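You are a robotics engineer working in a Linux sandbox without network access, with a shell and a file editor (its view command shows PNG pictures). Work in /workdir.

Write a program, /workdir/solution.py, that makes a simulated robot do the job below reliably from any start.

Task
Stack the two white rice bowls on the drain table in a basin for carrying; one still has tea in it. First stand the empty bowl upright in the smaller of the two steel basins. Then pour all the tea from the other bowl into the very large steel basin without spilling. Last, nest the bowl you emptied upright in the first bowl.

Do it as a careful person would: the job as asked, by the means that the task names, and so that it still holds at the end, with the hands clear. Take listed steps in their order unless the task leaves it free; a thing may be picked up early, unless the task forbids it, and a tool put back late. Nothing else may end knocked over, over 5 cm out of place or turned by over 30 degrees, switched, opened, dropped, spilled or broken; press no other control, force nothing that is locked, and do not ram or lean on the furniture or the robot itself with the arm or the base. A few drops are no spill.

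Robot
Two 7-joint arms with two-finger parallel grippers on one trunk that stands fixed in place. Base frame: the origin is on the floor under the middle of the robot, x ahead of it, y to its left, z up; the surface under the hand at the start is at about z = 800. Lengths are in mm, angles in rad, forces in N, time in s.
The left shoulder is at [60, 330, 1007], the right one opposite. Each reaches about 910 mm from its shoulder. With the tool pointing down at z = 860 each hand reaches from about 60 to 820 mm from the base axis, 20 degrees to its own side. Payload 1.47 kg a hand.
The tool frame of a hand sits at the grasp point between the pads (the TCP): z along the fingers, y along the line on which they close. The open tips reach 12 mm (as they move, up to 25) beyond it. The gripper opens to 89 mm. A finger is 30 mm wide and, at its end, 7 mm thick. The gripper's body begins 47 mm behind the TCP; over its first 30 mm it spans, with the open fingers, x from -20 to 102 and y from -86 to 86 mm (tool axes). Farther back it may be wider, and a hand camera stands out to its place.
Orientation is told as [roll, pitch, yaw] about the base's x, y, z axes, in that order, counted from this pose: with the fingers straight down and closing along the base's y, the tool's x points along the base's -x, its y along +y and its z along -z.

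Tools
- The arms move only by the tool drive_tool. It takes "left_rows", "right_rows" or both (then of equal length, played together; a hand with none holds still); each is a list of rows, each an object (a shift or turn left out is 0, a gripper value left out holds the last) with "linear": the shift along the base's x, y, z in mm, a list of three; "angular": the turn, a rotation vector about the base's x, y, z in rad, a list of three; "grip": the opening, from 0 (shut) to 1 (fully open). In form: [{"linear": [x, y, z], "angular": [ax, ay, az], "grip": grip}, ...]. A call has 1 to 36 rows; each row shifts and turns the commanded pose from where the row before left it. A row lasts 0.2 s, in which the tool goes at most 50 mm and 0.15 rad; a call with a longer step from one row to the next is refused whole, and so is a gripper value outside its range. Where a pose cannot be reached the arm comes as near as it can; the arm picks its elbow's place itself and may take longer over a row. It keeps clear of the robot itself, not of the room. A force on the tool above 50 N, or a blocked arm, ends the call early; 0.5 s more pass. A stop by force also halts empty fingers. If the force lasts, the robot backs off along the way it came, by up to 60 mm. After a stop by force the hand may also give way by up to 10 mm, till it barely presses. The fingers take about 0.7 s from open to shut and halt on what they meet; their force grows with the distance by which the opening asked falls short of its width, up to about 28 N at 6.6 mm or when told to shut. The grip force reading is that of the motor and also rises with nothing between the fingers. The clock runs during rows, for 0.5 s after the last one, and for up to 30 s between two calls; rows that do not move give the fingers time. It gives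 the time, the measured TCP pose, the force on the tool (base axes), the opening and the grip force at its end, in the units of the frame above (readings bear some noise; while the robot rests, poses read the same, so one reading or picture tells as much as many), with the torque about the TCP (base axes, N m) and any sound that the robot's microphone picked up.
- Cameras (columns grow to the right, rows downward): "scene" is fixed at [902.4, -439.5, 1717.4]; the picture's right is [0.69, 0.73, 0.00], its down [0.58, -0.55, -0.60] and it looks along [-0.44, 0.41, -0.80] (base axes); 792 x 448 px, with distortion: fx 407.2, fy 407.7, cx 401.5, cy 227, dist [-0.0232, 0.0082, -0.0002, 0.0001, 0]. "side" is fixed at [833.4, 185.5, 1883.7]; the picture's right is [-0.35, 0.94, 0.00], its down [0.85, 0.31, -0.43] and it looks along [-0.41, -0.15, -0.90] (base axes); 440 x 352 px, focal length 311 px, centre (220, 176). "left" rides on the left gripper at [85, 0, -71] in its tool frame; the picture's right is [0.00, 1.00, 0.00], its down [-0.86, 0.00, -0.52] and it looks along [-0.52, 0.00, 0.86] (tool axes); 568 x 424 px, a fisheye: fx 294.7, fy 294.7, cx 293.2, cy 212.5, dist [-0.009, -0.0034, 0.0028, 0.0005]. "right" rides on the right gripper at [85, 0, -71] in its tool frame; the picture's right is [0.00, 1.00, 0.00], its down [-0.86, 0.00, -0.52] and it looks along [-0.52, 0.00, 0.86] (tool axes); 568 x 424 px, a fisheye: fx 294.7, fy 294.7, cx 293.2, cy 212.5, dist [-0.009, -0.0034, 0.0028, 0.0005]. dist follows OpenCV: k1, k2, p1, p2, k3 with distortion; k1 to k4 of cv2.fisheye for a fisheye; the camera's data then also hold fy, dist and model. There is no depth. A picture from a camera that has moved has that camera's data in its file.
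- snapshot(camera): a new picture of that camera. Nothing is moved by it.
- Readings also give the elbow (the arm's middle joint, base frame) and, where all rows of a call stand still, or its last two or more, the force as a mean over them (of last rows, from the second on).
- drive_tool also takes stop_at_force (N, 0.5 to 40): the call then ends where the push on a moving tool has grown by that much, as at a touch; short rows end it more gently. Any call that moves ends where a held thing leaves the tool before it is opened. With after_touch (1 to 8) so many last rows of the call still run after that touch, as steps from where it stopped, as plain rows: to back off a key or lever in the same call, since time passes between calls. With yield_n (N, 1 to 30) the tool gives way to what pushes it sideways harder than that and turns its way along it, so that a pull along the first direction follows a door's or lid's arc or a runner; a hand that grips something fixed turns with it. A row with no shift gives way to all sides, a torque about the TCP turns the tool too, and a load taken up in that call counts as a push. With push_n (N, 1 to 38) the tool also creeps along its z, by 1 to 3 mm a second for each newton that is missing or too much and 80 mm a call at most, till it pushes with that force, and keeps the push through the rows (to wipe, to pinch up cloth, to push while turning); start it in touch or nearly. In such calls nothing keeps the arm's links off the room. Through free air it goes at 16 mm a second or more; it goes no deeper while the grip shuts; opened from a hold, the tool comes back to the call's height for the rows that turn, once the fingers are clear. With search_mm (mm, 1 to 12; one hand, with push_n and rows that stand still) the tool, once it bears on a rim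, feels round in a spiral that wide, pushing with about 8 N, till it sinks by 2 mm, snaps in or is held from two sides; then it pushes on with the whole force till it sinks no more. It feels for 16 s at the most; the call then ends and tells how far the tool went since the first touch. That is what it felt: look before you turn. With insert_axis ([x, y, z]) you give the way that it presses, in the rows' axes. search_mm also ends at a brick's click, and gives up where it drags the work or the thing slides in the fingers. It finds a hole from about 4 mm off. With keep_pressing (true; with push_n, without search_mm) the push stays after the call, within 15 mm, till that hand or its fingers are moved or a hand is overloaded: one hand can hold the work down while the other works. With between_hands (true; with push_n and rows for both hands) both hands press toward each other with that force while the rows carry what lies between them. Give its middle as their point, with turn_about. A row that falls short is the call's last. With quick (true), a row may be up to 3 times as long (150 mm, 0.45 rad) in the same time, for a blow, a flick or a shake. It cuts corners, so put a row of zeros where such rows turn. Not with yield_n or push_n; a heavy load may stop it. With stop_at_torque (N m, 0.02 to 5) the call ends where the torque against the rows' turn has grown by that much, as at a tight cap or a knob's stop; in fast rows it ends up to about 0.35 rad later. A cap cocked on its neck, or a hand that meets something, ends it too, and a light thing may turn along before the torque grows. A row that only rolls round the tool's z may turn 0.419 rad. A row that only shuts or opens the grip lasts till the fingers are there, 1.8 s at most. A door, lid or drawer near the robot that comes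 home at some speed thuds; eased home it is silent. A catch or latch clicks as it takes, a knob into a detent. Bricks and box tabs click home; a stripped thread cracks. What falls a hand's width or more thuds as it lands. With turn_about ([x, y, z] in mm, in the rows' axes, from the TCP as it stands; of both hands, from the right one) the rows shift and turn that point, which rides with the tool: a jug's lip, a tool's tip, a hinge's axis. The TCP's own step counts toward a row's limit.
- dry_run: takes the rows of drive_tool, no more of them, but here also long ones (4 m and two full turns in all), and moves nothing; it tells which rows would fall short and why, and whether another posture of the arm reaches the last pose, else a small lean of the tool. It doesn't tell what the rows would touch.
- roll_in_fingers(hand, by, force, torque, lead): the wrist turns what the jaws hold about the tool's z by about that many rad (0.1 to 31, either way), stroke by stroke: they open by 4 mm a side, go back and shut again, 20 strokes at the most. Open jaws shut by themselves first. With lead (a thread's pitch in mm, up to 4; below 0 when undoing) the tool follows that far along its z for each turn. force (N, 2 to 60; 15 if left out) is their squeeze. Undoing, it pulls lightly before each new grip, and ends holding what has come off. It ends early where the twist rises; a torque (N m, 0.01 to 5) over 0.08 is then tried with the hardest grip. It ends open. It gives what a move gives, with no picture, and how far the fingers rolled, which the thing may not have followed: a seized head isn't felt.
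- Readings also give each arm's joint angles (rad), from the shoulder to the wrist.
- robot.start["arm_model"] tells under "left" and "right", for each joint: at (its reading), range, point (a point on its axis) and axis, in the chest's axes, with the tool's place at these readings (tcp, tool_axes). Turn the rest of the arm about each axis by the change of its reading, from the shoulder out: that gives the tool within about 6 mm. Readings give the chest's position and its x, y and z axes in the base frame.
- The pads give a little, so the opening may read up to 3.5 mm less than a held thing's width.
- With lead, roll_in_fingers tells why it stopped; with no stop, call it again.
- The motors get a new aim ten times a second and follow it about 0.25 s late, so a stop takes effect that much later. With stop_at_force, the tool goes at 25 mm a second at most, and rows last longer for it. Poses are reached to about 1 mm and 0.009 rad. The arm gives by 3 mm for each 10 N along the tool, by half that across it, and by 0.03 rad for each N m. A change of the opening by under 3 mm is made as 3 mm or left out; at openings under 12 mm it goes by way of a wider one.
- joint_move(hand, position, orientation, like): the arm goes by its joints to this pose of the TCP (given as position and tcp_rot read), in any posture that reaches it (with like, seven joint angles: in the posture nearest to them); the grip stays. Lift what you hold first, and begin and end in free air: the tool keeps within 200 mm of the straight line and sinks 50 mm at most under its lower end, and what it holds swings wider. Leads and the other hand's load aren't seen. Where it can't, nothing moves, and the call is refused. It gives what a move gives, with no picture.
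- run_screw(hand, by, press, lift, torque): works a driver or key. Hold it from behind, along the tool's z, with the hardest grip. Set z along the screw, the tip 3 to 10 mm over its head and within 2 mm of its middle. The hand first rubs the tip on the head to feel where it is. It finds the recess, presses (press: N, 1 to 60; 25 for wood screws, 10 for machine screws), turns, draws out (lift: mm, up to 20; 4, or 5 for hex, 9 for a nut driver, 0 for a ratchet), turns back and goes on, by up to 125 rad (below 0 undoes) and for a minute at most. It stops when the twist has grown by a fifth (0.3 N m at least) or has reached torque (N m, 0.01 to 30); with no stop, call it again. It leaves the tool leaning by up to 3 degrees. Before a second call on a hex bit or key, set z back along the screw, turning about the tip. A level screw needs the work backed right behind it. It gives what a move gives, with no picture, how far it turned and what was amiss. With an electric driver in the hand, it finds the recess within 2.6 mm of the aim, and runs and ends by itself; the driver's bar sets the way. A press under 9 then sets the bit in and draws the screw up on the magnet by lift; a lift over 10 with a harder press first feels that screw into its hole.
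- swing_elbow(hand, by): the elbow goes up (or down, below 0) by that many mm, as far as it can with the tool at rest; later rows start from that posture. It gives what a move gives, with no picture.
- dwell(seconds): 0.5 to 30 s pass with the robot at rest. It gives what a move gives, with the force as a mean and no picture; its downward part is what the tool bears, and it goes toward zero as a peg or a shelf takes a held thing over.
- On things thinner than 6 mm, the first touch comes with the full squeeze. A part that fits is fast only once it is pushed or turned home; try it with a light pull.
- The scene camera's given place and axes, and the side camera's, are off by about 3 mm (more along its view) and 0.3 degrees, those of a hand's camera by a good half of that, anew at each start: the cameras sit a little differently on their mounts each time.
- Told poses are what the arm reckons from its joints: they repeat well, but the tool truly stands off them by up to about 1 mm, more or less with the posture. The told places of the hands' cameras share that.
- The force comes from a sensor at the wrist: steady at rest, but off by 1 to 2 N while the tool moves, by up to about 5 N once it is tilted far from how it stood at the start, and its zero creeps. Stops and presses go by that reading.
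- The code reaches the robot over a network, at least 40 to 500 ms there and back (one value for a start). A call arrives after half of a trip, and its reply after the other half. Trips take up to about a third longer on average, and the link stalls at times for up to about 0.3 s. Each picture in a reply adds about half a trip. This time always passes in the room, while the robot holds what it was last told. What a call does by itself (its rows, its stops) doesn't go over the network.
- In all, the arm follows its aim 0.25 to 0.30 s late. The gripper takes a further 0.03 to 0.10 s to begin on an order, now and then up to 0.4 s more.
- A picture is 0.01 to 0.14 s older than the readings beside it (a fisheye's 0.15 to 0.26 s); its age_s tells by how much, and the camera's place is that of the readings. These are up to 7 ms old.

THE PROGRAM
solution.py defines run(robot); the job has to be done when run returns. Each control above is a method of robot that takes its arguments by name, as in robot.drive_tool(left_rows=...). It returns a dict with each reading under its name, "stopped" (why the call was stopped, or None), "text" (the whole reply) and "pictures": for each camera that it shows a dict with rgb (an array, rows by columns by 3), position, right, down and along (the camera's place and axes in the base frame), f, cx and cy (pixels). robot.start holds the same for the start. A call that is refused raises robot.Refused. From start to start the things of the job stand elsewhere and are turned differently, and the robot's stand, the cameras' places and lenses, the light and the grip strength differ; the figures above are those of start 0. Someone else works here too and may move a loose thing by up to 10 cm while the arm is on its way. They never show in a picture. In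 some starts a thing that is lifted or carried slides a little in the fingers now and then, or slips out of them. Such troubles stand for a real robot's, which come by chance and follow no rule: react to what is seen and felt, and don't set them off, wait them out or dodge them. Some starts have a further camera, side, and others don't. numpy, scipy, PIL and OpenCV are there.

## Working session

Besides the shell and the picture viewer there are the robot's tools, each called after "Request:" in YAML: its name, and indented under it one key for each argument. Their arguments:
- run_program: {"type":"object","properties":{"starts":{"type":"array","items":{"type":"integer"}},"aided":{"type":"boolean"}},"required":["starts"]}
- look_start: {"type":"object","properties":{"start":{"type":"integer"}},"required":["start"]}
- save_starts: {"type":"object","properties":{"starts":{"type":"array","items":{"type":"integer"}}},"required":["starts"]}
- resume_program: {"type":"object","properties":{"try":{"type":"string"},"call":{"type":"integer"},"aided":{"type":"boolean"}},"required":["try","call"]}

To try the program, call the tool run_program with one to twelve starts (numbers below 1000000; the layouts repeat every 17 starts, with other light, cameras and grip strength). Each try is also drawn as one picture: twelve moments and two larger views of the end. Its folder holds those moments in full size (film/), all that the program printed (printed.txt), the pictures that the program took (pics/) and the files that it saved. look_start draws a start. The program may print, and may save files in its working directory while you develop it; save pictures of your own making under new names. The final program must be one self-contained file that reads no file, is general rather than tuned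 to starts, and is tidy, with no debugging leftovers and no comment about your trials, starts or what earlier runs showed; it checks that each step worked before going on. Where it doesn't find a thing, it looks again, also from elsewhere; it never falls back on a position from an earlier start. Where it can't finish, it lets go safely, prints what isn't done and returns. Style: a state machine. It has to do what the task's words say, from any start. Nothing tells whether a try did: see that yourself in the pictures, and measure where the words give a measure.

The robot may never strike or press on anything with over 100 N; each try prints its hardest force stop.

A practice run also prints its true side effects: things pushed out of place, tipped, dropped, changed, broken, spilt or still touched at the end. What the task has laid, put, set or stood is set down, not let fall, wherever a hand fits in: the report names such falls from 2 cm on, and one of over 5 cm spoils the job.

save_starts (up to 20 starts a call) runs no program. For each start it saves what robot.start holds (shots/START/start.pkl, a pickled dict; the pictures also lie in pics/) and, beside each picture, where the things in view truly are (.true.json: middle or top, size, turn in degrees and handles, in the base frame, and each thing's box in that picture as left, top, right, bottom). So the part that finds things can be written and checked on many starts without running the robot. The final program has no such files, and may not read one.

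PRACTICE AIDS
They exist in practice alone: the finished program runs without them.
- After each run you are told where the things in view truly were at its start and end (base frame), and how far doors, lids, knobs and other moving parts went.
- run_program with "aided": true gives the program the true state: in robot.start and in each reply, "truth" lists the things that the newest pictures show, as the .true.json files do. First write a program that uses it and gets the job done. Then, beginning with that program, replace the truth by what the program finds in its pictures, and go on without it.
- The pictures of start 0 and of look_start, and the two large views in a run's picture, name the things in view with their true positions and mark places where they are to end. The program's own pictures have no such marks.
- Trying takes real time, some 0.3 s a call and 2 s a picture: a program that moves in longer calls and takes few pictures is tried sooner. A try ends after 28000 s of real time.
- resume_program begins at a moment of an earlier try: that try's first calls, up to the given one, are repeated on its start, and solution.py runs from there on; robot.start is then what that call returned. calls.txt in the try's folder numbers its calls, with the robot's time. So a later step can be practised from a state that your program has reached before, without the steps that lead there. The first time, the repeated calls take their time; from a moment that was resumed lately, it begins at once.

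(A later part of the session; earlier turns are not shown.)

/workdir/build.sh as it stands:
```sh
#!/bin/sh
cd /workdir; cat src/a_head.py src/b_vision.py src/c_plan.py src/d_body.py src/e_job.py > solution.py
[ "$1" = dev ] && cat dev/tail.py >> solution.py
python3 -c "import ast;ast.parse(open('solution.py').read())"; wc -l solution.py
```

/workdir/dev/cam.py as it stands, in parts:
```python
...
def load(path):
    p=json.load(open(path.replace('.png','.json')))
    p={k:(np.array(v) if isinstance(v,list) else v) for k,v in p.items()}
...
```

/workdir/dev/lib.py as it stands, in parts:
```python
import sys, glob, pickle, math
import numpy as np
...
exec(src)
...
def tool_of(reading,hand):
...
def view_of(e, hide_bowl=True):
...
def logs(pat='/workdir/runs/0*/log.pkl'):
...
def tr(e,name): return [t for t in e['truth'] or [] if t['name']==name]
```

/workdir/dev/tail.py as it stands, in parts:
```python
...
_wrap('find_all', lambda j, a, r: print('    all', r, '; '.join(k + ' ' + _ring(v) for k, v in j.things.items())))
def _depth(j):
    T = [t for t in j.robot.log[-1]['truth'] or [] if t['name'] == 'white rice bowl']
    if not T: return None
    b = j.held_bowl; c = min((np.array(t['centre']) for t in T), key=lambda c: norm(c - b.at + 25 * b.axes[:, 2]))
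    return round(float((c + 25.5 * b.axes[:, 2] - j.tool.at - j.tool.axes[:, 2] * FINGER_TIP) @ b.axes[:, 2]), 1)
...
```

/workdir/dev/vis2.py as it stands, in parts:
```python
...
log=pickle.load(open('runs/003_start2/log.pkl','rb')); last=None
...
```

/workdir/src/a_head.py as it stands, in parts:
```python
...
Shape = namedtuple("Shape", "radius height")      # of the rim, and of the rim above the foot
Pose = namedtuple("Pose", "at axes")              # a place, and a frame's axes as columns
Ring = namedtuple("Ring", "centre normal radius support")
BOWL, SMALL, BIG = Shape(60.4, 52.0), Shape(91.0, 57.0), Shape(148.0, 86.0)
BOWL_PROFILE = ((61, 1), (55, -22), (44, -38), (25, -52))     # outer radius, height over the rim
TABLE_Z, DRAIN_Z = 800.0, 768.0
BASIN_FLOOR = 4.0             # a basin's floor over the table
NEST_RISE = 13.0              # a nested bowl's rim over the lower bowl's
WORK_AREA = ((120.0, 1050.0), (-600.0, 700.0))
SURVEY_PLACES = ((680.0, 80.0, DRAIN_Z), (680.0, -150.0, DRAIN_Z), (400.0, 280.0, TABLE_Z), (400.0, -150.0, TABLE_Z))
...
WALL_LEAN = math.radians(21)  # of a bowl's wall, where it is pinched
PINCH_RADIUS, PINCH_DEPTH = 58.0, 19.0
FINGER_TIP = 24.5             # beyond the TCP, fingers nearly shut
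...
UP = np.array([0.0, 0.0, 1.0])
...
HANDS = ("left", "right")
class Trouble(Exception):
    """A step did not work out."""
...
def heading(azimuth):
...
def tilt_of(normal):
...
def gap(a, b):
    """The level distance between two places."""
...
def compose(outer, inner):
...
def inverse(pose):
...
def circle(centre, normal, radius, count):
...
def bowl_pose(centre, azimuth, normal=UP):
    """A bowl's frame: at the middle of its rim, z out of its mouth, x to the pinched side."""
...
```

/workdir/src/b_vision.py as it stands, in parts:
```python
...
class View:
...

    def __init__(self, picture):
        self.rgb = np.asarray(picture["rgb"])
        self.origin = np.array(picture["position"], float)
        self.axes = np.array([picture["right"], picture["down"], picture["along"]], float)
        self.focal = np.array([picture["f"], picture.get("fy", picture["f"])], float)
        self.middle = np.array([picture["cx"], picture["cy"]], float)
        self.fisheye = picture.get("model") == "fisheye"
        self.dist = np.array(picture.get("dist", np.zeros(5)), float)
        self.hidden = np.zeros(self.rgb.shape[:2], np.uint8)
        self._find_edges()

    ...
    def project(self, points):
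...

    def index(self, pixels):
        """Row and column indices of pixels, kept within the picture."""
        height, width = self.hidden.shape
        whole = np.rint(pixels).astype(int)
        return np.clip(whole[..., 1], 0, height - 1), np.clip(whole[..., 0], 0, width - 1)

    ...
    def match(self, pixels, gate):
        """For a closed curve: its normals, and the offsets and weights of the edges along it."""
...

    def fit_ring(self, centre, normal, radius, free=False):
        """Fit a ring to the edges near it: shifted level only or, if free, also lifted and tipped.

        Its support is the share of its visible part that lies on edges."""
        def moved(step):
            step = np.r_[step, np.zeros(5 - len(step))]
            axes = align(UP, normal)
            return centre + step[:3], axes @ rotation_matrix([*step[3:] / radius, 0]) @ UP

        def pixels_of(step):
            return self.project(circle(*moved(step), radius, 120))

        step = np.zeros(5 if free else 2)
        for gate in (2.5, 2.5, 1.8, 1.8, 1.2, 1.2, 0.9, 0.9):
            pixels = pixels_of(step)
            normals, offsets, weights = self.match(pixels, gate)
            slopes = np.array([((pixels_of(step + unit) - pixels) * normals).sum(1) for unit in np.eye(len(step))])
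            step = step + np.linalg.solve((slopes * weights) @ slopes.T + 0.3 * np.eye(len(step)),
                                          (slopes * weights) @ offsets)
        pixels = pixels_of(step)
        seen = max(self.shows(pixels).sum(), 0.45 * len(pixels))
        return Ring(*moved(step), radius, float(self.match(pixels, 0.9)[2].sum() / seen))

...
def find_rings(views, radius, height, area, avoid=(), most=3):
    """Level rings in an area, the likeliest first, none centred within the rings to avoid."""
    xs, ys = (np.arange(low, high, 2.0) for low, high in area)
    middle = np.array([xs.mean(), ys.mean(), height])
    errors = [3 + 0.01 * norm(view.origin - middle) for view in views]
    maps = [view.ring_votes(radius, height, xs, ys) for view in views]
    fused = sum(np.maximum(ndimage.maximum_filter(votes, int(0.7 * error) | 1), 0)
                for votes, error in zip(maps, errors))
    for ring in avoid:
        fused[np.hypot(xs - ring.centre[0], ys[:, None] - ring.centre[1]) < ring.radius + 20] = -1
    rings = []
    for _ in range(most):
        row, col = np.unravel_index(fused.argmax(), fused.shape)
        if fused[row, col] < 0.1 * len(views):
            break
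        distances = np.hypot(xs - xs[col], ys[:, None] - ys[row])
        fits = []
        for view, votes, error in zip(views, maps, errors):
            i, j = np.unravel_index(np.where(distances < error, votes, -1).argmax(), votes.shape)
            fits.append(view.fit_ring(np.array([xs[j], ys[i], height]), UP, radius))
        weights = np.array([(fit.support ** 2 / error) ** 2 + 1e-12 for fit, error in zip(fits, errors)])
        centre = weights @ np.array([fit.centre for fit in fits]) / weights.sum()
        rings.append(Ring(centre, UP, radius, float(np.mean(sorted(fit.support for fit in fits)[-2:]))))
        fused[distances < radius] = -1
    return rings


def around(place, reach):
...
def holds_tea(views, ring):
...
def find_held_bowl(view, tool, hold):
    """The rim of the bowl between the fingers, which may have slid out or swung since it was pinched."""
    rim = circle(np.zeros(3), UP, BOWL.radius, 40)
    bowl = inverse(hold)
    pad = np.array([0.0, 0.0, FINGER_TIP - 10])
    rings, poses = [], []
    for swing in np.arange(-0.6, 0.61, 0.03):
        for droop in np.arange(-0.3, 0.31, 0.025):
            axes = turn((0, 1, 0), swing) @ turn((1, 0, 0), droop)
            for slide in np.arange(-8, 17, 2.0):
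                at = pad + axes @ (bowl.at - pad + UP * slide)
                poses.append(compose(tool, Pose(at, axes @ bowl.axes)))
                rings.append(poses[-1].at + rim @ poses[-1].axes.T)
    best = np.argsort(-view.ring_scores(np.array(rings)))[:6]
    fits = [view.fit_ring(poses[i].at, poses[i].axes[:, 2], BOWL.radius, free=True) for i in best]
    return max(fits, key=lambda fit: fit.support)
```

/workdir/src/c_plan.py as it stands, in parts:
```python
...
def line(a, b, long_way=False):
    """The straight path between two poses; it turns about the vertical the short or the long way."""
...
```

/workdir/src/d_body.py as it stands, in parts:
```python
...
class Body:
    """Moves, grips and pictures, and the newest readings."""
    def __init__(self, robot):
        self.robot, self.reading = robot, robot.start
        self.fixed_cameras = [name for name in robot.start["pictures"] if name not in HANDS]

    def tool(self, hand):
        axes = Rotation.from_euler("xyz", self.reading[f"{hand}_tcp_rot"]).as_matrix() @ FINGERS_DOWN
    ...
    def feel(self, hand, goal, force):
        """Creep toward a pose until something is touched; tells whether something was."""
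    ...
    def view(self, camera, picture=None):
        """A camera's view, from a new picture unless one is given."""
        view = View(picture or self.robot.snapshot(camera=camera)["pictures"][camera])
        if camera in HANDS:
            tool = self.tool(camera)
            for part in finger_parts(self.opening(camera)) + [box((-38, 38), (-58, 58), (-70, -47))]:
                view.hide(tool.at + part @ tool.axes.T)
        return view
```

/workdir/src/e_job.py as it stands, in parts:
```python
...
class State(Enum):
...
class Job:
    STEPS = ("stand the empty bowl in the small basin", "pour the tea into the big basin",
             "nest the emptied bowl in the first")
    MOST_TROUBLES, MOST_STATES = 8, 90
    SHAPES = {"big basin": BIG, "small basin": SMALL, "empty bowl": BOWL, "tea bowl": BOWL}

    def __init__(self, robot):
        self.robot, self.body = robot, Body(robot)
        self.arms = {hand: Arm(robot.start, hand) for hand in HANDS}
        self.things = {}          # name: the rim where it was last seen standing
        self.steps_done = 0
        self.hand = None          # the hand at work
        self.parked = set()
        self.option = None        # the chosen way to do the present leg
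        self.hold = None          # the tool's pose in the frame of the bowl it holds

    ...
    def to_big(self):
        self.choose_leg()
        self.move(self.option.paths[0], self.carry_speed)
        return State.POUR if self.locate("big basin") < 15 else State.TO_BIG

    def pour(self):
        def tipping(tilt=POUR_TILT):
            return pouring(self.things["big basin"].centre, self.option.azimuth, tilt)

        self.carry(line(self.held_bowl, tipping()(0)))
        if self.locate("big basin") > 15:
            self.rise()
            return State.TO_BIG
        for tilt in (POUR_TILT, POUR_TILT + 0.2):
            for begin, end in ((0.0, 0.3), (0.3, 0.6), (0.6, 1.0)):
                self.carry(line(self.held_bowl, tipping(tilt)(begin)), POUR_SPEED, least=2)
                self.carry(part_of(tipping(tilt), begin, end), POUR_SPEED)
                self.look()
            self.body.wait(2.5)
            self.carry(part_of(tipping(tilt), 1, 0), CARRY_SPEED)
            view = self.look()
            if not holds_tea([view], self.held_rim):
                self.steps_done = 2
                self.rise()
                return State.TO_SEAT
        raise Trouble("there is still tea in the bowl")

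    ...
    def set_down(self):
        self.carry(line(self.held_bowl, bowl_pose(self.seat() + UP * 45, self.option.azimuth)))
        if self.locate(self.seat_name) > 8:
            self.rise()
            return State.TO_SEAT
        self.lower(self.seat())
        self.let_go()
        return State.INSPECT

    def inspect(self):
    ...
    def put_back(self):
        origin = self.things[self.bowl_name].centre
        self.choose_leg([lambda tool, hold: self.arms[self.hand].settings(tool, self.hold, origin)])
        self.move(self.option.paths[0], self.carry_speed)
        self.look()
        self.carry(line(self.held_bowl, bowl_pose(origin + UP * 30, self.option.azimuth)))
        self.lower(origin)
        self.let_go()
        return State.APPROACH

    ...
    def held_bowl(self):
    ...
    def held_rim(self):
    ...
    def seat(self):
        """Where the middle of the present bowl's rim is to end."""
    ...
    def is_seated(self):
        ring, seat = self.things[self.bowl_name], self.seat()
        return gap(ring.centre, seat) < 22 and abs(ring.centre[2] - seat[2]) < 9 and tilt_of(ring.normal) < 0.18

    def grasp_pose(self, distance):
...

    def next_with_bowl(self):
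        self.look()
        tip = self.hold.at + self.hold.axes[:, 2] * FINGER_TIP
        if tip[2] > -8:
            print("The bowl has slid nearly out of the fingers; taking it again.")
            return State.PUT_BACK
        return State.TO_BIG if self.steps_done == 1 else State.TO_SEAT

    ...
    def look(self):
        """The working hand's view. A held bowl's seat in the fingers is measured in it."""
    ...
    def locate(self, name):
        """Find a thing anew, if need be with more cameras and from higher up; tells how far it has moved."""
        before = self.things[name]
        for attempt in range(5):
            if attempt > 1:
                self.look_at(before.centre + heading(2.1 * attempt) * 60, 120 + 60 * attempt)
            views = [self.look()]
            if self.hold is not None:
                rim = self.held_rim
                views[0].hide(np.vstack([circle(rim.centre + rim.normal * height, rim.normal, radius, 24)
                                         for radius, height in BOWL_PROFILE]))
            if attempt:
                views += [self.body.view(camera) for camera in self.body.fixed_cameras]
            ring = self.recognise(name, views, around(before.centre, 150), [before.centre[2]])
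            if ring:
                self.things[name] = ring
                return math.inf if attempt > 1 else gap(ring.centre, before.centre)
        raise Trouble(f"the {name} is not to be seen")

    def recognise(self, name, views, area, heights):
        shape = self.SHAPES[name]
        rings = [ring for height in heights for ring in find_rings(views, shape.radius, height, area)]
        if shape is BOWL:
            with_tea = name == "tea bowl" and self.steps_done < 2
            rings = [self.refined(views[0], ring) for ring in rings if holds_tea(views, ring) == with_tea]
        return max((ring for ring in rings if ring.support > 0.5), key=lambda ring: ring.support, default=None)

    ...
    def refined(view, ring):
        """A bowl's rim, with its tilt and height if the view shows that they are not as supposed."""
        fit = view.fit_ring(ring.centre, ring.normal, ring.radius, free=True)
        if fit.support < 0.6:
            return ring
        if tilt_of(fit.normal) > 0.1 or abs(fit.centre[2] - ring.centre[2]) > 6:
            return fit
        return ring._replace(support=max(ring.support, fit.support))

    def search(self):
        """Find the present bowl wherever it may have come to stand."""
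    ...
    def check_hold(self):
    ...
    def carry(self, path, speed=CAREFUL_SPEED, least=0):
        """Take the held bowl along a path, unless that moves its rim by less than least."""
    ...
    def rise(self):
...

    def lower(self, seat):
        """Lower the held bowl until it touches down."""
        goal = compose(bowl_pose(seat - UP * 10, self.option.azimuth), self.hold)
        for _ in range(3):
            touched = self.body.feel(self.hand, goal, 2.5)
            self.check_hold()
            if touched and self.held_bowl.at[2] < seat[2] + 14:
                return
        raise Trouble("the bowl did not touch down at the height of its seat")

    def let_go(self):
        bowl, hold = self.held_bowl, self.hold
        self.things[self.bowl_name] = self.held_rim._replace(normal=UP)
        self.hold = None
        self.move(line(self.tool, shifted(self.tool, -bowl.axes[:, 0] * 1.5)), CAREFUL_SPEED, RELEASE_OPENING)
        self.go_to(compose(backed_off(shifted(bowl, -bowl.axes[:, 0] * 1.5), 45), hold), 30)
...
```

View /workdir/pics/m.png

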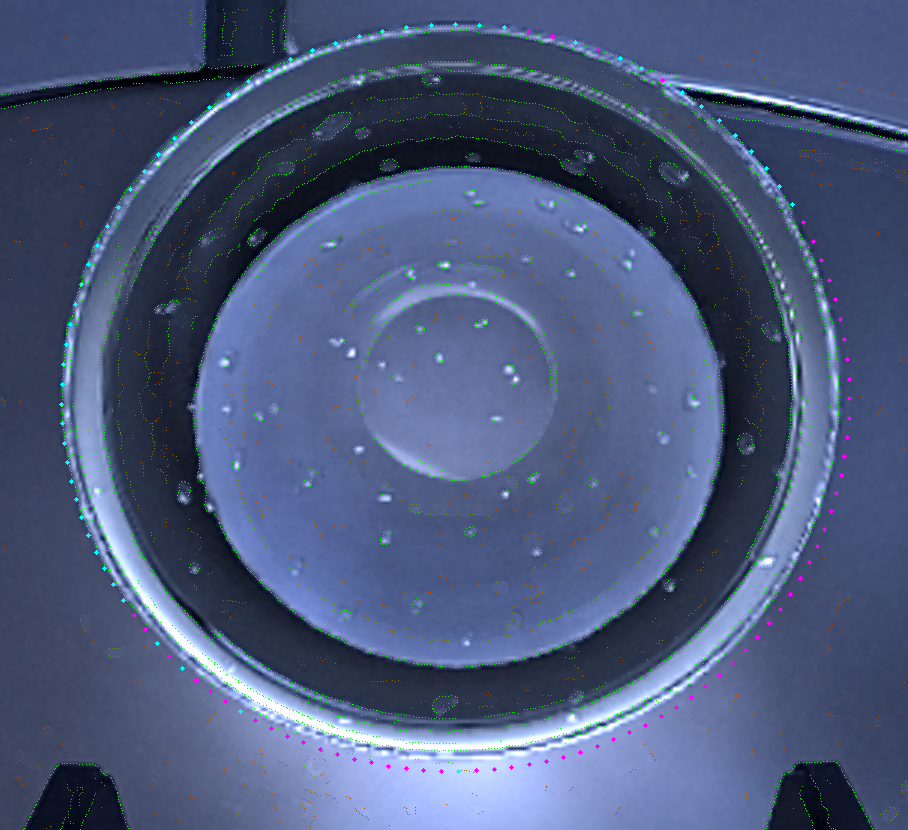

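```bash
cd /workdir && python3 - <<'EOF'
s=open('src/b_vision.py').read()
s=s.replace('''    def fit_ring(self, centre, normal, radius, free=False):
        """Fit a ring to the edges near it: shifted level only or, if free, also lifted and tipped.
''','''    def fit_ring(self, centre, normal, radius, may_tip=False):
        """Shift a ring, and perhaps tip it, until it fits the edges near it.
''').replace("np.zeros(5 if free else 2)","np.zeros(5 if may_tip else 3)").replace("free=True","may_tip=True")
open('src/b_vision.py','w').write(s)
s=open('src/e_job.py').read().replace("free=True","may_tip=True"); open('src/e_job.py','w').write(s)
EOF
cat > dev/resid.py <<'EOF'
exec(open('/workdir/dev/lib.py').read())
for run,d in logs():
    out={}
    for e in d['log']:
        if e['cam'] not in HANDS: continue
        v=view_of(e); 
        for name,shape,k in (('white rice bowl',BOWL,'w'),('steel basin',SMALL,'s'),('big steel basin',BIG,'b')):
            for t in tr(e,name):
                c=np.array(t['centre'],float)
                if gap(v.origin,c)>230 or t['tilt']>0: continue
                if k=='w':
                    if c[2]>800: continue
                    c[2]=820
                else: c[2]=TABLE_Z+shape.height
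                f=v.fit_ring(c,UP,shape.radius)
                out.setdefault((e['cam'],k),[]).append(np.r_[v.axes@(f.centre-c),f.centre[2]-c[2],f.support*100])
    for k in sorted(out):
        a=np.array(out[k]); print(run[4:],k[0][0],k[1],len(a),'cam',np.median(a[:,:3],0),'sd',a[:,:3].std(0),'dz %.1f'%np.median(a[:,3]),'sup',np.sort(a[:,4]).astype(int)[:6])
EOF
python3 dev/resid.py
```

```text
start0 r b 7 cam [ 0.7 -0.8  1.4] sd [0.7 0.4 0.7] dz -1.5 sup [30 50 71 74 77 77]
start0 r s 8 cam [ 0.1 -1.3  1.7] sd [0.6 1.1 0.7] dz -2.3 sup [65 66 67 69 70 73]
start0 r w 4 cam [1.  0.  1.1] sd [0.7 0.3 0.5] dz -1.0 sup [81 83 85 85]
start1 l b 7 cam [1.9 0.4 1.9] sd [1.3 0.3 0.9] dz -1.8 sup [26 41 55 69 70 74]
start1 l s 8 cam [-0.5  0.3  0.7] sd [0.6 0.6 1.1] dz -0.8 sup [60 67 68 68 69 77]
start1 l w 7 cam [-0.9  0.2  1.3] sd [1.3 1.4 2.5] dz -1.2 sup [26 55 60 63 66 67]
start2 r b 8 cam [ 0.3 -1.9  1.7] sd [0.5 1.7 0.7] dz -2.4 sup [30 43 64 70 70 73]
start2 r s 8 cam [ 0.  -0.2  1.2] sd [0.8 1.  0.3] dz -1.1 sup [53 68 72 75 78 78]
start2 r w 4 cam [0.6 0.  1.3] sd [0.2 0.1 0.2] dz -1.2 sup [75 79 80 82]
start3 r b 6 cam [-0.6 -0.8  0.4] sd [0.8 0.9 2.5] dz -0.6 sup [30 40 48 67 68 75]
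start3 r s 11 cam [-1.5 -0.8 -1.8] sd [0.8 0.8 1. ] dz 0.5 sup [ 0  0  0 40 64 65]
start3 r w 7 cam [ 0.  -0.3  0. ] sd [0.3 0.7 0.3] dz -0.4 sup [ 0  0  0 60 64 70]
start4 r b 10 cam [ 0.1 -1.   0.1] sd [0.6 1.  0.9] dz -0.8 sup [ 0 21 29 33 35 35]
start4 r s 9 cam [-0.2 -1.4  0.3] sd [1.  0.6 0.9] dz -1.1 sup [ 0 60 63 65 66 76]
start4 r w 6 cam [-0.4 -0.8  1.1] sd [0.7 0.3 1.7] dz -0.8 sup [70 78 79 80 82 83]
start5 l b 6 cam [-1.4  0.7  0.2] sd [0.9 0.3 0.8] dz -0.5 sup [25 43 54 65 67 73]
start5 l s 34 cam [-0.2  0.5 -1. ] sd [1.3 0.7 1.2] dz 1.0 sup [36 54 71 72 73 75]
start5 l w 2 cam [-2.1  1.4 -1.6] sd [0.1 0.2 0.1] dz 2.7 sup [72 74]
start5 r b 2 cam [-2.   2.3 -3.7] sd [2.  2.3 3.7] dz 4.8 sup [ 0 20]
start5 r s 4 cam [-0.7 -1.2  1.1] sd [1.  0.3 0.8] dz -1.6 sup [69 70 77 78]
start5 r w 8 cam [-1.2  0.2  0.9] sd [0.4 0.5 0.6] dz 0.1 sup [77 82 83 86 86 86]
start6 r b 10 cam [ 0.4  0.  -0.7] sd [0.8 1.3 1.3] dz 0.0 sup [ 0  0  8 24 28 38]
start6 r s 9 cam [ 0.9 -1.  -1.1] sd [1.  0.4 0.8] dz 0.0 sup [ 0 48 65 71 72 72]
start6 r w 4 cam [-0.9 -0.2 -1.9] sd [0.6 0.2 1.6] dz 1.9 sup [69 72 73 88]
start7 r b 8 cam [ 1.3 -0.9  4.2] sd [0.7 0.8 1.2] dz -4.2 sup [32 45 56 64 69 72]
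start7 r s 11 cam [-0.7 -1.5  3.2] sd [1.4 0.4 0.7] dz -3.6 sup [59 65 65 67 67 67]
start7 r w 4 cam [-0.3 -0.9  5.2] sd [0.2 0.2 0.4] dz -4.5 sup [66 71 74 78]
start8 r b 13 cam [-0.7 -1.3  1.2] sd [1.4 3.  1.8] dz -1.4 sup [ 0  0  5  6  9 13]
start8 r s 10 cam [-0.9 -2.6  2.5] sd [0.1 0.6 1. ] dz -3.1 sup [56 64 66 70 75 75]
start8 r w 4 cam [-2.1 -0.9  1.8] sd [0.1 0.2 0.4] dz -1.1 sup [74 80 84 86]
```

```bash
cd /workdir && python3 - <<'EOF'
s=open('src/b_vision.py').read()
old=s[s.index("        weights = np.array([(fit.support ** 2 / error)"):s.index("        rings.append(Ring(centre, UP, radius, float(np.mean(sorted")]
new='''        weights = np.array([(fit.support ** 2 / error) ** 2 + 1e-12 for fit, error in zip(fits, errors)])
        centres = [view.at_height(fit.centre, height) for view, fit in zip(views, fits)]
        centre = weights @ np.array(centres) / weights.sum()
'''
s=s.replace(old,new)
s=s.replace('''    def index(self, pixels):''','''    def at_height(self, point, height):
        """The point at a height that looks the same as this one."""
        return self.origin + (point - self.origin) * (height - self.origin[2]) / (point[2] - self.origin[2])

    def index(self, pixels):''')
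s=s.replace('''    def __init__(self, picture):
        self.rgb = np.asarray(picture["rgb"])
        self.origin = np.array(picture["position"], float)
        self.axes = np.array([picture["right"], picture["down"], picture["along"]], float)
''','''    def __init__(self, picture, advance=0.0):
        self.rgb = np.asarray(picture["rgb"])
        self.axes = np.array([picture["right"], picture["down"], picture["along"]], float)
        self.origin = picture["position"] + self.axes[2] * advance
''')
open('src/b_vision.py','w').write(s)
EOF
cat > dev/loc.py <<'EOF'
exec(open('/workdir/dev/lib.py').read())
rng=np.random.default_rng(0)
res={}
for run,d in logs(*sys.argv[1:]):
    for e in d['log']:
        if e['cam'] not in HANDS: continue
        if e['hold'] is not None:
            b=compose(tool_of(e['reading'],e['cam']),inverse(Pose(*e['hold'])))
            if tilt_of(b.axes[:,2])>0.2: continue
            here=b.at
        else: here=np.array(e['pic']['position'])
        v=None
        for name,shape,k in (('steel basin',SMALL,'s'),('big steel basin',BIG,'b')):
            for t in tr(e,name):
                c=np.array(t['centre'],float)
                if gap(here,c)>110: continue
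                v=v or view_of(e)
                rs=find_rings([v],shape.radius,TABLE_Z+shape.height,around(c+rng.uniform(-70,70,3),150))
                good=[r for r in rs if gap(r.centre,c)<8]; bad=[r for r in rs if gap(r.centre,c)>=8]
                res.setdefault((k,e['hold'] is not None),[]).append((round(max([r.support for r in good],default=0),2),round(max([r.support for r in bad],default=0),2),round(gap(good[0].centre,c),1) if good else -1,run[4:],e['n']))
for k,a in res.items():
    print(k,len(a),'worst',sorted(a)[:5],'\n   false',sorted(x[1] for x in a)[-4:],'err',sorted(x[2] for x in a)[-4:],'median',np.median([x[0] for x in a]))
EOF
python3 dev/loc.py; python3 dev/vis1.py | tail -8
```

```text
('s', True) 44 worst [(0.57, 0, 1.7, 'start2', 17), (0.59, 0.32, 4.0, 'start7', 17), (0.62, 0.22, 1.3, 'start8', 17), (0.63, 0, 1.0, 'start8', 18), (0.64, 0, 2.2, 'start8', 61)] 
   false [0.28, 0.29, 0.29, 0.32] err [5.0, 5.0, 5.3, 5.4] median 0.75
('b', True) 34 worst [(0, 0.24, -1, 'start7', 48), (0, 0.38, -1, 'start8', 42), (0, 0.56, -1, 'start8', 39), (0.36, 0, 7.2, 'start7', 47), (0.52, 0, 6.3, 'start2', 54)] 
   false [0, 0.24, 0.38, 0.56] err [6.2, 6.3, 7.2, 7.6] median 0.695
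('s', False) 37 worst [(0.62, 0, 2.1, 'start3', 22), (0.62, 0.17, 1.0, 'start7', 30), (0.66, 0.15, 1.5, 'start7', 26), (0.67, 0.16, 1.6, 'start7', 27), (0.68, 0, 1.4, 'start7', 74)] 
   false [0.23, 0.23, 0.24, 0.27] err [3.7, 3.8, 4.3, 4.3] median 0.72Traceback (most recent call last):
  File "/workdir/dev/vis1.py", line 15, in <module>
    rs=find_rings(V,sh.radius,z+sh.height,WORK_AREA,8 if sh is BOWL else 3); fl=[0]
  File "<string>", line 192, in find_rings
TypeError: 'int' object is not iterable
```

```bash
cd /workdir && python3 - <<'EOF'
exec(open('/workdir/dev/lib.py').read())
ims=[]
for run,n in (('006_start7',42),('006_start7',48),('006_start8',39),('006_start8',42)):
    d=pickle.load(open(f'/workdir/runs/{run}/log.pkl','rb')); e=[e for e in d['log'] if e['n']==n][0]
    v=view_of(e); c=np.array(tr(e,'big steel basin')[0]['centre'],float)
    im=np.clip(v.rgb[...,::-1]*1.4,0,255).astype(np.uint8).copy(); im[v.hidden>0]//=2
    for r,h in ((148,886),(97,803)):
        for p in v.project(circle(np.r_[c[:2],h],UP,r,60)): cv2.circle(im,(int(p[0]),int(p[1])),1,(0,255,255),-1)
        f=v.fit_ring(np.r_[c[:2],h],UP,r); print(run,n,r,f.centre-c,round(f.support,2))
    print('  ',[(r.centre-c,round(r.support,2)) for r in find_rings([v],148,886,around(c,150))])
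    ims.append(im)
cv2.imwrite('pics/m.png',np.vstack([np.hstack(ims[:2]),np.hstack(ims[2:])]))
EOF
cat dev/vis2.py | head -30
```

```text
006_start7 42 148 [-0.8  0.8 39.3] 0.75
006_start7 42 97 [ -0.4   1.5 -40.1] 0.78
   [(array([ 0.1, -2.5, 43. ]), 0.75)]
006_start7 48 148 [-1.4  0.4 38.7] 0.73
006_start7 48 97 [ -0.5   1.1 -39.8] 0.86
   [(array([ 0.3, -5.7, 43. ]), 0.73)]
006_start8 39 148 [-1.   2.5 41.2] 0.77
006_start8 39 97 [ -0.6   3.  -38.9] 0.71
   [(array([-7.9,  6. , 43. ]), 0.56)]
006_start8 42 148 [-0.6  2.6 40.1] 0.71
006_start8 42 97 [  0.9   1.3 -40.1] 0.67
   [(array([-0.1, -0.2, 43. ]), 0.74)]
import pickle,json,glob,sys,time
exec(open('src/a_head.py').read()); exec(open('src/b_vision.py').read())
np.set_printoptions(precision=1,suppress=True)
WALL_LEAN=math.radians(17); PINCH_DEPTH=20
log=pickle.load(open('runs/003_start2/log.pkl','rb')); last=None
for tag,r in log:
    if tag!='snap': last=r; lt=tag; continue
    if 'left' not in r['pictures']: continue
    t0=time.time()
    v=View(r['pictures']['left']); tool=Pose(np.array(last['left_position']),Rotation.from_euler('xyz',last['left_tcp_rot']).as_matrix()@FINGERS_DOWN)
    op=last['left_opening']
    for part in finger_parts(op)+[box((-38,38),(-58,58),(-70,-47))]: v.hide(tool.at+part@tool.axes.T)
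    T=[t for t in r['truth'] if 'centre' in t]; line=f'{lt:6s}'
    bowls=[t for t in T if t['name']=='white rice bowl']; held=None
    if 3<op<8:
        g=find_held_bowl(v,tool,pinch(1,0)); held=min(bowls,key=lambda t:norm(t['centre']-tool.at))
        line+=' held s%.2f e%s tilt %.1f/%d br %s'%(g.support,g.centre-g.normal*25.5-held['centre'],math.degrees(tilt_of(g.normal)),held['tilt'],np.round(v.brownness(g) or -9,2))
        v.hide(np.vstack([circle(g.centre+g.normal*h,g.normal,R,24) for R,h in BOWL_PROFILE]))
    for t in T:
        sh={'white rice bowl':BOWL,'steel basin':SMALL,'big steel basin':BIG}.get(t['name'])
        if sh is None or t is held: continue
        c=np.array(t['centre']); 
        if gap(c,tool.at)>130 or tool.axes[2,2]>-0.8: continue
        rs=find_rings([v],sh.radius,t['foot_top_z'][1]-1 if t['tilt']<1 else c[2]+25.5,around(c+7,130),most=2)
        line+=' | '+t['name'][:5]+' '+' '.join('s%.2f e%s'%(x.support,(x.centre-c)[:2]) for x in rs)
        if sh is BOWL and rs:
            g=v.fit_ring(rs[0].centre,UP,60,True); line+=' free s%.2f e%s tilt %.1f/%d br %s'%(g.support,g.centre-g.normal*25.5-c,math.degrees(tilt_of(g.normal)),t['tilt'],np.round(v.brownness(g) or -9,2))
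    print(line,'%.1fs'%(time.time()-t0))
```

View /workdir/pics/m.png

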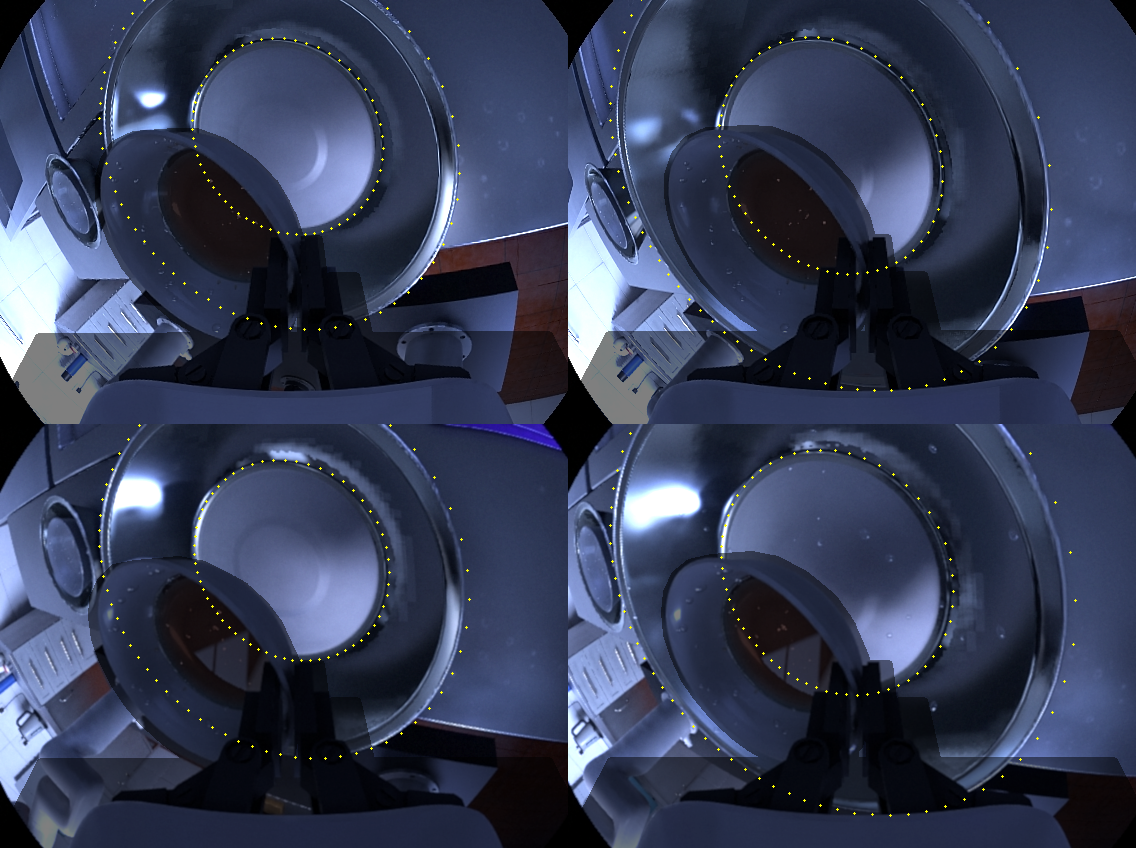

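```bash
cd /workdir && python3 - <<'EOF'
def sub(f,*pairs):
    s=open(f).read()
    for a,b in pairs:
        assert s.count(a)==1,(f,a,s.count(a))
        s=s.replace(a,b)
    open(f,'w').write(s)
sub('src/a_head.py',
("BOWL_PROFILE =","BIG_FLOOR = Shape(97.0, 3.0)                      # the edge of the big basin's flat floor\nBOWL_PROFILE ="),
("NEST_RISE = 13.0 ","NEST_RISE = 11.0 "),
("PINCH_RADIUS, PINCH_DEPTH = 58.0, 19.0","PINCH_RADIUS, PINCH_DEPTH = 58.0, 22.0"),
("WORK_AREA =","FINGER_ROOM = 6.0             # the first bowl stands this far off the basin's middle, away from the hand\nWORK_AREA ="))
sub('src/d_body.py',
("""if name not in HANDS]
""","""if name not in HANDS]
        self.camera_advance = dict.fromkeys(HANDS, 0.0)      # how far ahead of its told place a camera sits
"""),
("""["pictures"][camera])
""","""["pictures"][camera],
                    self.camera_advance.get(camera, 0.0))
"""),
("""        return view
""","""        return view

    def calibrate(self, hand, view, ring):
        \"\"\"Correct the place of a hand's camera along its view, by a ring whose height is known.\"\"\"
        fit = view.fit_ring(ring.centre, UP, ring.radius)
        if fit.support > 0.6:
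            advance = self.camera_advance[hand] + (ring.centre[2] - fit.centre[2]) / view.axes[2, 2]
            self.camera_advance[hand] = float(np.clip(advance, -7, 7))
"""))
sub('src/e_job.py',
("""                self.things[name] = ring
                return math.inf if""","""                self.things[name] = ring
                if ring.centre[2] == DRAIN_Z + BOWL.height:
                    self.body.calibrate(self.hand, views[0], ring)
                return math.inf if"""),
("""        rings = [ring for height in heights for ring in find_rings(views, shape.radius, height, area)]
        if shape is BOWL:
            with_tea = name == "tea bowl" and self.steps_done < 2
            rings = [self.refined(views[0], ring) for ring in rings if holds_tea(views, ring) == with_tea]
""","""        avoid = [self.things["big basin"]] if shape is SMALL else []
        rings = [ring for height in heights for ring in find_rings(views, shape.radius, height, area, avoid)]
        if shape is BIG:
            rings += [Ring(np.r_[floor.centre[:2], TABLE_Z + BIG.height], UP, BIG.radius, floor.support)
                      for floor in find_rings(views, BIG_FLOOR.radius, TABLE_Z + BIG_FLOOR.height, area)]
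        if name == self.bowl_name:
            rings = [self.refined(views[0], ring) for ring in rings]
        if shape is BOWL:
            rings = [ring for ring in rings if holds_tea(views, ring) == (name == "tea bowl" and self.steps_done < 2)]
"""),
("""        if tilt_of(fit.normal) > 0.1 or abs(fit.centre[2] - ring.centre[2]) > 6:
""","""        if (tilt_of(fit.normal) > 0.1 and fit.support > ring.support + 0.05) or abs(fit.centre[2] - ring.centre[2]) > 8:
"""),
("""        self.carry(line(self.held_bowl, bowl_pose(self.seat() + UP * 45, self.option.azimuth)))
        if self.locate(self.seat_name) > 8:
            self.rise()
            return State.TO_SEAT
        self.lower(self.seat())
        self.let_go()
        return State.INSPECT
""","""        aside = heading(self.option.azimuth) * (0.0 if self.steps_done else -FINGER_ROOM)
        self.carry(line(self.held_bowl, bowl_pose(self.seat() + aside + UP * 45, self.option.azimuth)))
        if self.locate(self.seat_name) > 8:
            self.rise()
            return State.TO_SEAT
        self.put_down(self.seat() + aside)
        return State.INSPECT
"""),
("""        self.lower(origin)
        self.let_go()
""","""        self.put_down(origin)
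"""),
("""    def lower(self, seat):
        \"\"\"Lower the held bowl until it touches down.\"\"\"
        goal = compose(bowl_pose(seat - UP * 10, self.option.azimuth), self.hold)
        for _ in range(3):
            touched = self.body.feel(self.hand, goal, 2.5)
            self.check_hold()
            if touched and self.held_bowl.at[2] < seat[2] + 14:
                return
        raise Trouble("the bowl did not touch down at the height of its seat")

    def let_go(self):
        bowl, hold = self.held_bowl, self.hold
        self.things[self.bowl_name] = self.held_rim._replace(normal=UP)
        self.hold = None
""","""    def put_down(self, seat):
        \"\"\"Lower the held bowl until it touches down, and let go of it.\"\"\"
        self.carry(line(self.held_bowl, bowl_pose(seat + UP * 30, self.option.azimuth)))
        goal = compose(bowl_pose(seat - UP * 10, self.option.azimuth), self.hold)
        for _ in range(3):
            touched = self.body.feel(self.hand, goal, 2.5)
            self.check_hold()
            if touched and self.held_bowl.at[2] < seat[2] + PINCH_DEPTH:
                self.things[self.bowl_name] = Ring(seat, UP, BOWL.radius, 1.0)
                self.let_go()
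                return
        raise Trouble("the bowl did not touch down at the height of its seat")

    def let_go(self):
        bowl, hold = self.held_bowl, self.hold
        self.hold = None
"""),
("""        self.look()
        self.carry(line(self.held_bowl, bowl_pose(origin + UP * 30, self.option.azimuth)))
""","""        self.look()
"""),
("""        ring, seat = self.things[self.bowl_name], self.seat()
        return gap(ring.centre, seat) < 22 and abs(ring.centre[2] - seat[2]) < 9 and tilt_of(ring.normal) < 0.18
""","""        ring, basin = self.things[self.bowl_name], self.things["small basin"]
        return (gap(ring.centre, basin.centre) < 25 and abs(ring.centre[2] - self.seat()[2]) < 9
                and tilt_of(ring.normal) < 0.15)
"""),
("""    def next_with_bowl(self):
        self.look()
        tip = self.hold.at + self.hold.axes[:, 2] * FINGER_TIP
        if tip[2] > -8:
            print("The bowl has slid nearly out of the fingers; taking it again.")
            return State.PUT_BACK
        return""","""    def has_slid(self, least_depth):
        \"\"\"Whether the fingers reach so little down the bowl's wall that it is better taken anew.\"\"\"
        depth = -(self.hold.at + self.hold.axes[:, 2] * FINGER_TIP)[2]
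        return depth < least_depth and self.put_backs < self.MOST_PUT_BACKS

    def next_with_bowl(self):
        self.look()
        if self.has_slid(11):
            return State.PUT_BACK
        return"""),
("""        return State.POUR if self.locate("big basin") < 15 else State.TO_BIG
""","""        moved = self.locate("big basin")
        if self.has_slid(8):
            return State.PUT_BACK
        return State.POUR if moved < 15 else State.TO_BIG
"""),
("""        origin = self.things[self.bowl_name].centre
""","""        print(f"Putting the {self.bowl_name} back down.")
        self.put_backs += 1
        origin = self.things[self.bowl_name].centre
"""),
("MOST_TROUBLES, MOST_STATES = 8, 90","MOST_TROUBLES, MOST_PUT_BACKS, MOST_STATES = 8, 3, 90"),
("""        self.steps_done = 0
""","""        self.steps_done = 0
        self.put_backs = 0
"""))
sub('dev/tail.py',
("def _depth(j):","""_cal = Body.calibrate
def _cal2(s, hand, view, ring):
    _cal(s, hand, view, ring); print('    advance %.1f' % s.camera_advance[hand])
Body.calibrate = _cal2
def _depth(j):"""))
EOF
cat > dev/brief.py <<'EOF'
import sys,re,glob
for d in sys.argv[1:]:
    L=open(d+'/trace.txt').read().split('\n'); out=[]; st=''; prev=None
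    for l in L:
        if re.match(r'[A-Z_]+ t=',l): out.append(l.split()[0].replace('TO_','>')[:2].capitalize())
        m=re.search(r'held tip \[\s*(\S+)\s+(\S+)\s+(\S+)\s*\].* s(\S+) op (\S+) truedepth (\S+)',l)
        if m:
            a=(-float(m[3]),float(m[6]) if m[6]!='None' else -99)
            if prev is None or abs(a[0]-prev[0])>2 or abs(a[1]-prev[1])>2 or out[-1]=='Li' or float(m[4])<0.55:
                out.append('%.0f/%.0f'%a+('!' if float(m[4])<0.55 else '')); prev=a
        if 'None' in l and 'saw' in l: out.append('MISS')
    last=[l for l in L if ' true ' in l]
    print(d.split('start')[-1],' '.join(out),'||',re.sub(r' b\[.*','',last[-1].split('true')[1]).replace(', ',',') if last else '')
EOF
./build.sh dev
```

```text
1178 solution.py
```

Request:
run_program:
  starts: [5,7,9,10,11,12,13,14,15,16]
  aided: true

```text
start 5: the program ran to its end; ended at 143 s after 66 calls; force stops 0; side effects: none; picture: runs/007_start5/film.png
truly, at the start (base frame, mm): white rice bowl middle [681.0, -102.0, 795.0], turned 98.0 degrees; steel basin middle [492.0, 212.0, 829.0], turned 81.0 degrees; white rice bowl middle [764.0, 82.0, 795.0], turned 99.0 degrees; big steel basin middle [390.0, -90.0, 843.0], turned -90.0 degrees; bowl top [681.0, -102.0, 777.0], turned 98.0 degrees
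truly, at the end (base frame, mm): white rice bowl middle [492.0, 209.0, 831.0], turned 87.0 degrees; steel basin middle [492.0, 212.0, 829.0], turned 81.0 degrees; white rice bowl middle [489.0, 204.0, 846.0], turned 118.0 degrees; big steel basin middle [390.0, -90.0, 843.0], turned -90.0 degrees; bowl top [492.0, 209.0, 813.0], turned 87.0 degrees
Done: the tea is in the big basin and the bowls are stacked in the small one.

start 7: the program ran to its end; ended at 154 s after 66 calls; force stops 0; side effects: none; picture: runs/007_start7/film.png
truly, at the start (base frame, mm): white rice bowl middle [731.0, -252.0, 795.0], turned 98.0 degrees; steel basin middle [500.0, 147.0, 829.0], turned -105.0 degrees; white rice bowl middle [810.0, 38.0, 795.0], turned 13.0 degrees; big steel basin middle [440.0, -240.0, 843.0], turned -90.0 degrees; bowl top [731.0, -252.0, 777.0], turned 98.0 degrees
truly, at the end (base frame, mm): white rice bowl middle [505.0, 149.0, 831.0], turned 100.0 degrees; steel basin middle [500.0, 147.0, 829.0], turned -105.0 degrees; white rice bowl middle [506.0, 149.0, 841.0], turned 35.0 degrees; big steel basin middle [440.0, -240.0, 843.0], turned -90.0 degrees; bowl top [505.0, 149.0, 813.0], turned 100.0 degrees
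Done: the tea is in the big basin and the bowls are stacked in the small one.

start 9: the program ran to its end; ended at 382 s after 245 calls; force stops 0; side effects: none; picture: runs/007_start9/film.png
truly, at the start (base frame, mm): white rice bowl middle [700.0, -235.0, 795.0], turned -176.0 degrees; steel basin middle [471.0, 256.0, 829.0], turned 76.0 degrees; white rice bowl middle [765.0, -66.0, 795.0], turned -144.0 degrees; big steel basin middle [440.0, -240.0, 843.0], turned -90.0 degrees; bowl top [700.0, -235.0, 777.0], turned -176.0 degrees
truly, at the end (base frame, mm): white rice bowl middle [475.0, 259.0, 831.0], turned 163.0 degrees; steel basin middle [471.0, 256.0, 829.0], turned 76.0 degrees; white rice bowl middle [441.0, -307.0, 835.0], turned -78.0 degrees; big steel basin middle [440.0, -243.0, 843.0], turned -90.0 degrees; bowl top [475.0, 259.0, 813.0], turned 163.0 degrees
Putting the tea bowl back down. | Putting the tea bowl back down. | POUR: the tea bowl slipped out of the fingers | RECOVER: the tea bowl is not to be seen | RECOVER: the tea bowl is not to be seen | RECOVER: the tea bowl is not to be seen | RECOVER: the tea bowl is not to be seen | RECOVER: the tea bowl is not to be seen | RECOVER: the tea bowl is not to be seen | RECOVER: the tea bowl is not to be seen | RECOVER: the tea bowl is not to be seen | Not done: pour the tea into the big basin; nest the emptied bowl in the first.

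start 10: the program ran to its end; ended at 160 s after 71 calls; force stops 0; side effects: none; picture: runs/007_start10/film.png
truly, at the start (base frame, mm): white rice bowl middle [631.0, -152.0, 795.0], turned 98.0 degrees; steel basin middle [433.0, 152.0, 829.0], turned -5.0 degrees; white rice bowl middle [700.0, 89.0, 795.0], turned 133.0 degrees; big steel basin middle [340.0, -140.0, 843.0], turned -90.0 degrees; bowl top [631.0, -152.0, 777.0], turned 98.0 degrees
truly, at the end (base frame, mm): white rice bowl middle [439.0, 156.0, 831.0], turned 109.0 degrees; steel basin middle [433.0, 152.0, 829.0], turned -5.0 degrees; white rice bowl middle [439.0, 156.0, 840.0], turned 154.0 degrees; big steel basin middle [340.0, -140.0, 843.0], turned -90.0 degrees; bowl top [439.0, 156.0, 813.0], turned 109.0 degrees
Done: the tea is in the big basin and the bowls are stacked in the small one.

start 11: the program ran to its end; ended at 168 s after 75 calls; force stops 0; side effects: none; picture: runs/007_start11/film.png
truly, at the start (base frame, mm): white rice bowl middle [631.0, -102.0, 795.0], turned 98.0 degrees; steel basin middle [328.0, 399.0, 829.0], turned -70.0 degrees; white rice bowl middle [729.0, 236.0, 795.0], turned 75.0 degrees; big steel basin middle [340.0, -90.0, 843.0], turned -90.0 degrees; bowl top [631.0, -102.0, 777.0], turned 98.0 degrees; purple cloth middle [535.0, -279.0, 797.0], its own corners [[474.0, -207.0, 801.0], [472.0, -213.0, 804.0], [470.0, -215.0, 807.0], [482.0, -207.0, 810.0]], 25% lying open
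truly, at the end (base frame, mm): white rice bowl middle [331.0, 404.0, 831.0], turned 149.0 degrees; steel basin middle [328.0, 399.0, 829.0], turned -70.0 degrees; white rice bowl middle [327.0, 401.0, 845.0], turned -172.0 degrees; big steel basin middle [340.0, -90.0, 843.0], turned -90.0 degrees; bowl top [331.0, 404.0, 813.0], turned 149.0 degrees
Done: the tea is in the big basin and the bowls are stacked in the small one.

start 12: the program ran to its end; ended at 154 s after 64 calls; force stops 0; side effects: none; picture: runs/007_start12/film.png
truly, at the start (base frame, mm): white rice bowl middle [631.0, -102.0, 795.0], turned 98.0 degrees; steel basin middle [378.0, 391.0, 829.0], turned -149.0 degrees; white rice bowl middle [711.0, 76.0, 795.0], turned -139.0 degrees; big steel basin middle [340.0, -90.0, 843.0], turned -90.0 degrees; bowl top [631.0, -102.0, 777.0], turned 98.0 degrees
truly, at the end (base frame, mm): white rice bowl middle [380.0, 393.0, 831.0], turned 105.0 degrees; steel basin middle [378.0, 391.0, 829.0], turned -149.0 degrees; white rice bowl middle [377.0, 390.0, 843.0], turned -143.0 degrees; big steel basin middle [340.0, -90.0, 843.0], turned -90.0 degrees; bowl top [380.0, 393.0, 813.0], turned 105.0 degrees
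INSPECT: the right hand finds no way to go on | RECOVER: the right hand finds no way to go on | RECOVER: the right hand finds no way to go on | RECOVER: the right hand finds no way to go on | RECOVER: the right hand finds no way to go on | RECOVER: the right hand finds no way to go on | RECOVER: the right hand finds no way to go on | RECOVER: the right hand finds no way to go on | RECOVER: the right hand finds no way to go on | Not done: nest the emptied bowl in the first.

start 13: the program ran to its end; ended at 142 s after 65 calls; force stops 0; side effects: none; picture: runs/007_start13/film.png
truly, at the start (base frame, mm): white rice bowl middle [631.0, -152.0, 795.0], turned 98.0 degrees; steel basin middle [385.0, 142.0, 829.0], turned 87.0 degrees; white rice bowl middle [650.0, 11.0, 795.0], turned 157.0 degrees; big steel basin middle [340.0, -140.0, 843.0], turned -90.0 degrees; bowl top [631.0, -152.0, 777.0], turned 98.0 degrees; purple cloth middle [535.0, -329.0, 797.0], its own corners [[474.0, -257.0, 801.0], [471.0, -263.0, 804.0], [470.0, -265.0, 807.0], [482.0, -257.0, 810.0]], 25% lying open
truly, at the end (base frame, mm): white rice bowl middle [388.0, 137.0, 831.0], turned 63.0 degrees; steel basin middle [385.0, 142.0, 829.0], turned 87.0 degrees; white rice bowl middle [385.0, 135.0, 844.0], turned -155.0 degrees; big steel basin middle [340.0, -140.0, 843.0], turned -90.0 degrees; bowl top [388.0, 137.0, 813.0], turned 63.0 degrees
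Done: the tea is in the big basin and the bowls are stacked in the small one.

start 14: the program ran to its end; ended at 161 s after 68 calls; force stops 0; side effects: none; picture: runs/007_start14/film.png
truly, at the start (base frame, mm): white rice bowl middle [631.0, -52.0, 795.0], turned 98.0 degrees; steel basin middle [367.0, 371.0, 829.0], turned -41.0 degrees; white rice bowl middle [625.0, 135.0, 795.0], turned 137.0 degrees; big steel basin middle [340.0, -40.0, 843.0], turned -90.0 degrees; bowl top [631.0, -52.0, 777.0], turned 98.0 degrees
truly, at the end (base frame, mm): white rice bowl middle [370.0, 375.0, 831.0], turned 120.0 degrees; steel basin middle [367.0, 371.0, 829.0], turned -41.0 degrees; white rice bowl middle [370.0, 374.0, 842.0], turned -153.0 degrees; big steel basin middle [340.0, -40.0, 843.0], turned -90.0 degrees; bowl top [370.0, 375.0, 813.0], turned 120.0 degrees
Done: the tea is in the big basin and the bowls are stacked in the small one.

start 15: the program ran to its end; ended at 152 s after 66 calls; force stops 0; side effects: none; picture: runs/007_start15/film.png
truly, at the start (base frame, mm): white rice bowl middle [681.0, -152.0, 795.0], turned 98.0 degrees; steel basin middle [373.0, 227.0, 829.0], turned 168.0 degrees; white rice bowl middle [715.0, 8.0, 795.0], turned 163.0 degrees; big steel basin middle [390.0, -140.0, 843.0], turned -90.0 degrees; bowl top [681.0, -152.0, 777.0], turned 98.0 degrees
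truly, at the end (base frame, mm): white rice bowl middle [379.0, 234.0, 831.0], turned 104.0 degrees; steel basin middle [373.0, 227.0, 829.0], turned 168.0 degrees; white rice bowl middle [379.0, 234.0, 840.0], turned -166.0 degrees; big steel basin middle [390.0, -140.0, 843.0], turned -90.0 degrees; bowl top [379.0, 234.0, 813.0], turned 104.0 degrees
Done: the tea is in the big basin and the bowls are stacked in the small one.

start 16: the program ran to its end; ended at 160 s after 65 calls; force stops 0; side effects: none; picture: runs/007_start16/film.png
truly, at the start (base frame, mm): white rice bowl middle [681.0, -152.0, 795.0], turned 98.0 degrees; steel basin middle [408.0, 333.0, 829.0], turned 87.0 degrees; white rice bowl middle [689.0, 30.0, 795.0], turned -91.0 degrees; big steel basin middle [390.0, -140.0, 843.0], turned -90.0 degrees; bowl top [681.0, -152.0, 777.0], turned 98.0 degrees
truly, at the end (base frame, mm): white rice bowl middle [411.0, 330.0, 831.0], turned 99.0 degrees; steel basin middle [407.0, 332.0, 829.0], turned 87.0 degrees; white rice bowl middle [411.0, 329.0, 842.0], turned -61.0 degrees; big steel basin middle [390.0, -140.0, 843.0], turned -90.0 degrees; bowl top [411.0, 330.0, 813.0], turned 99.0 degrees
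Done: the tea is in the big basin and the bowls are stacked in the small one.
```

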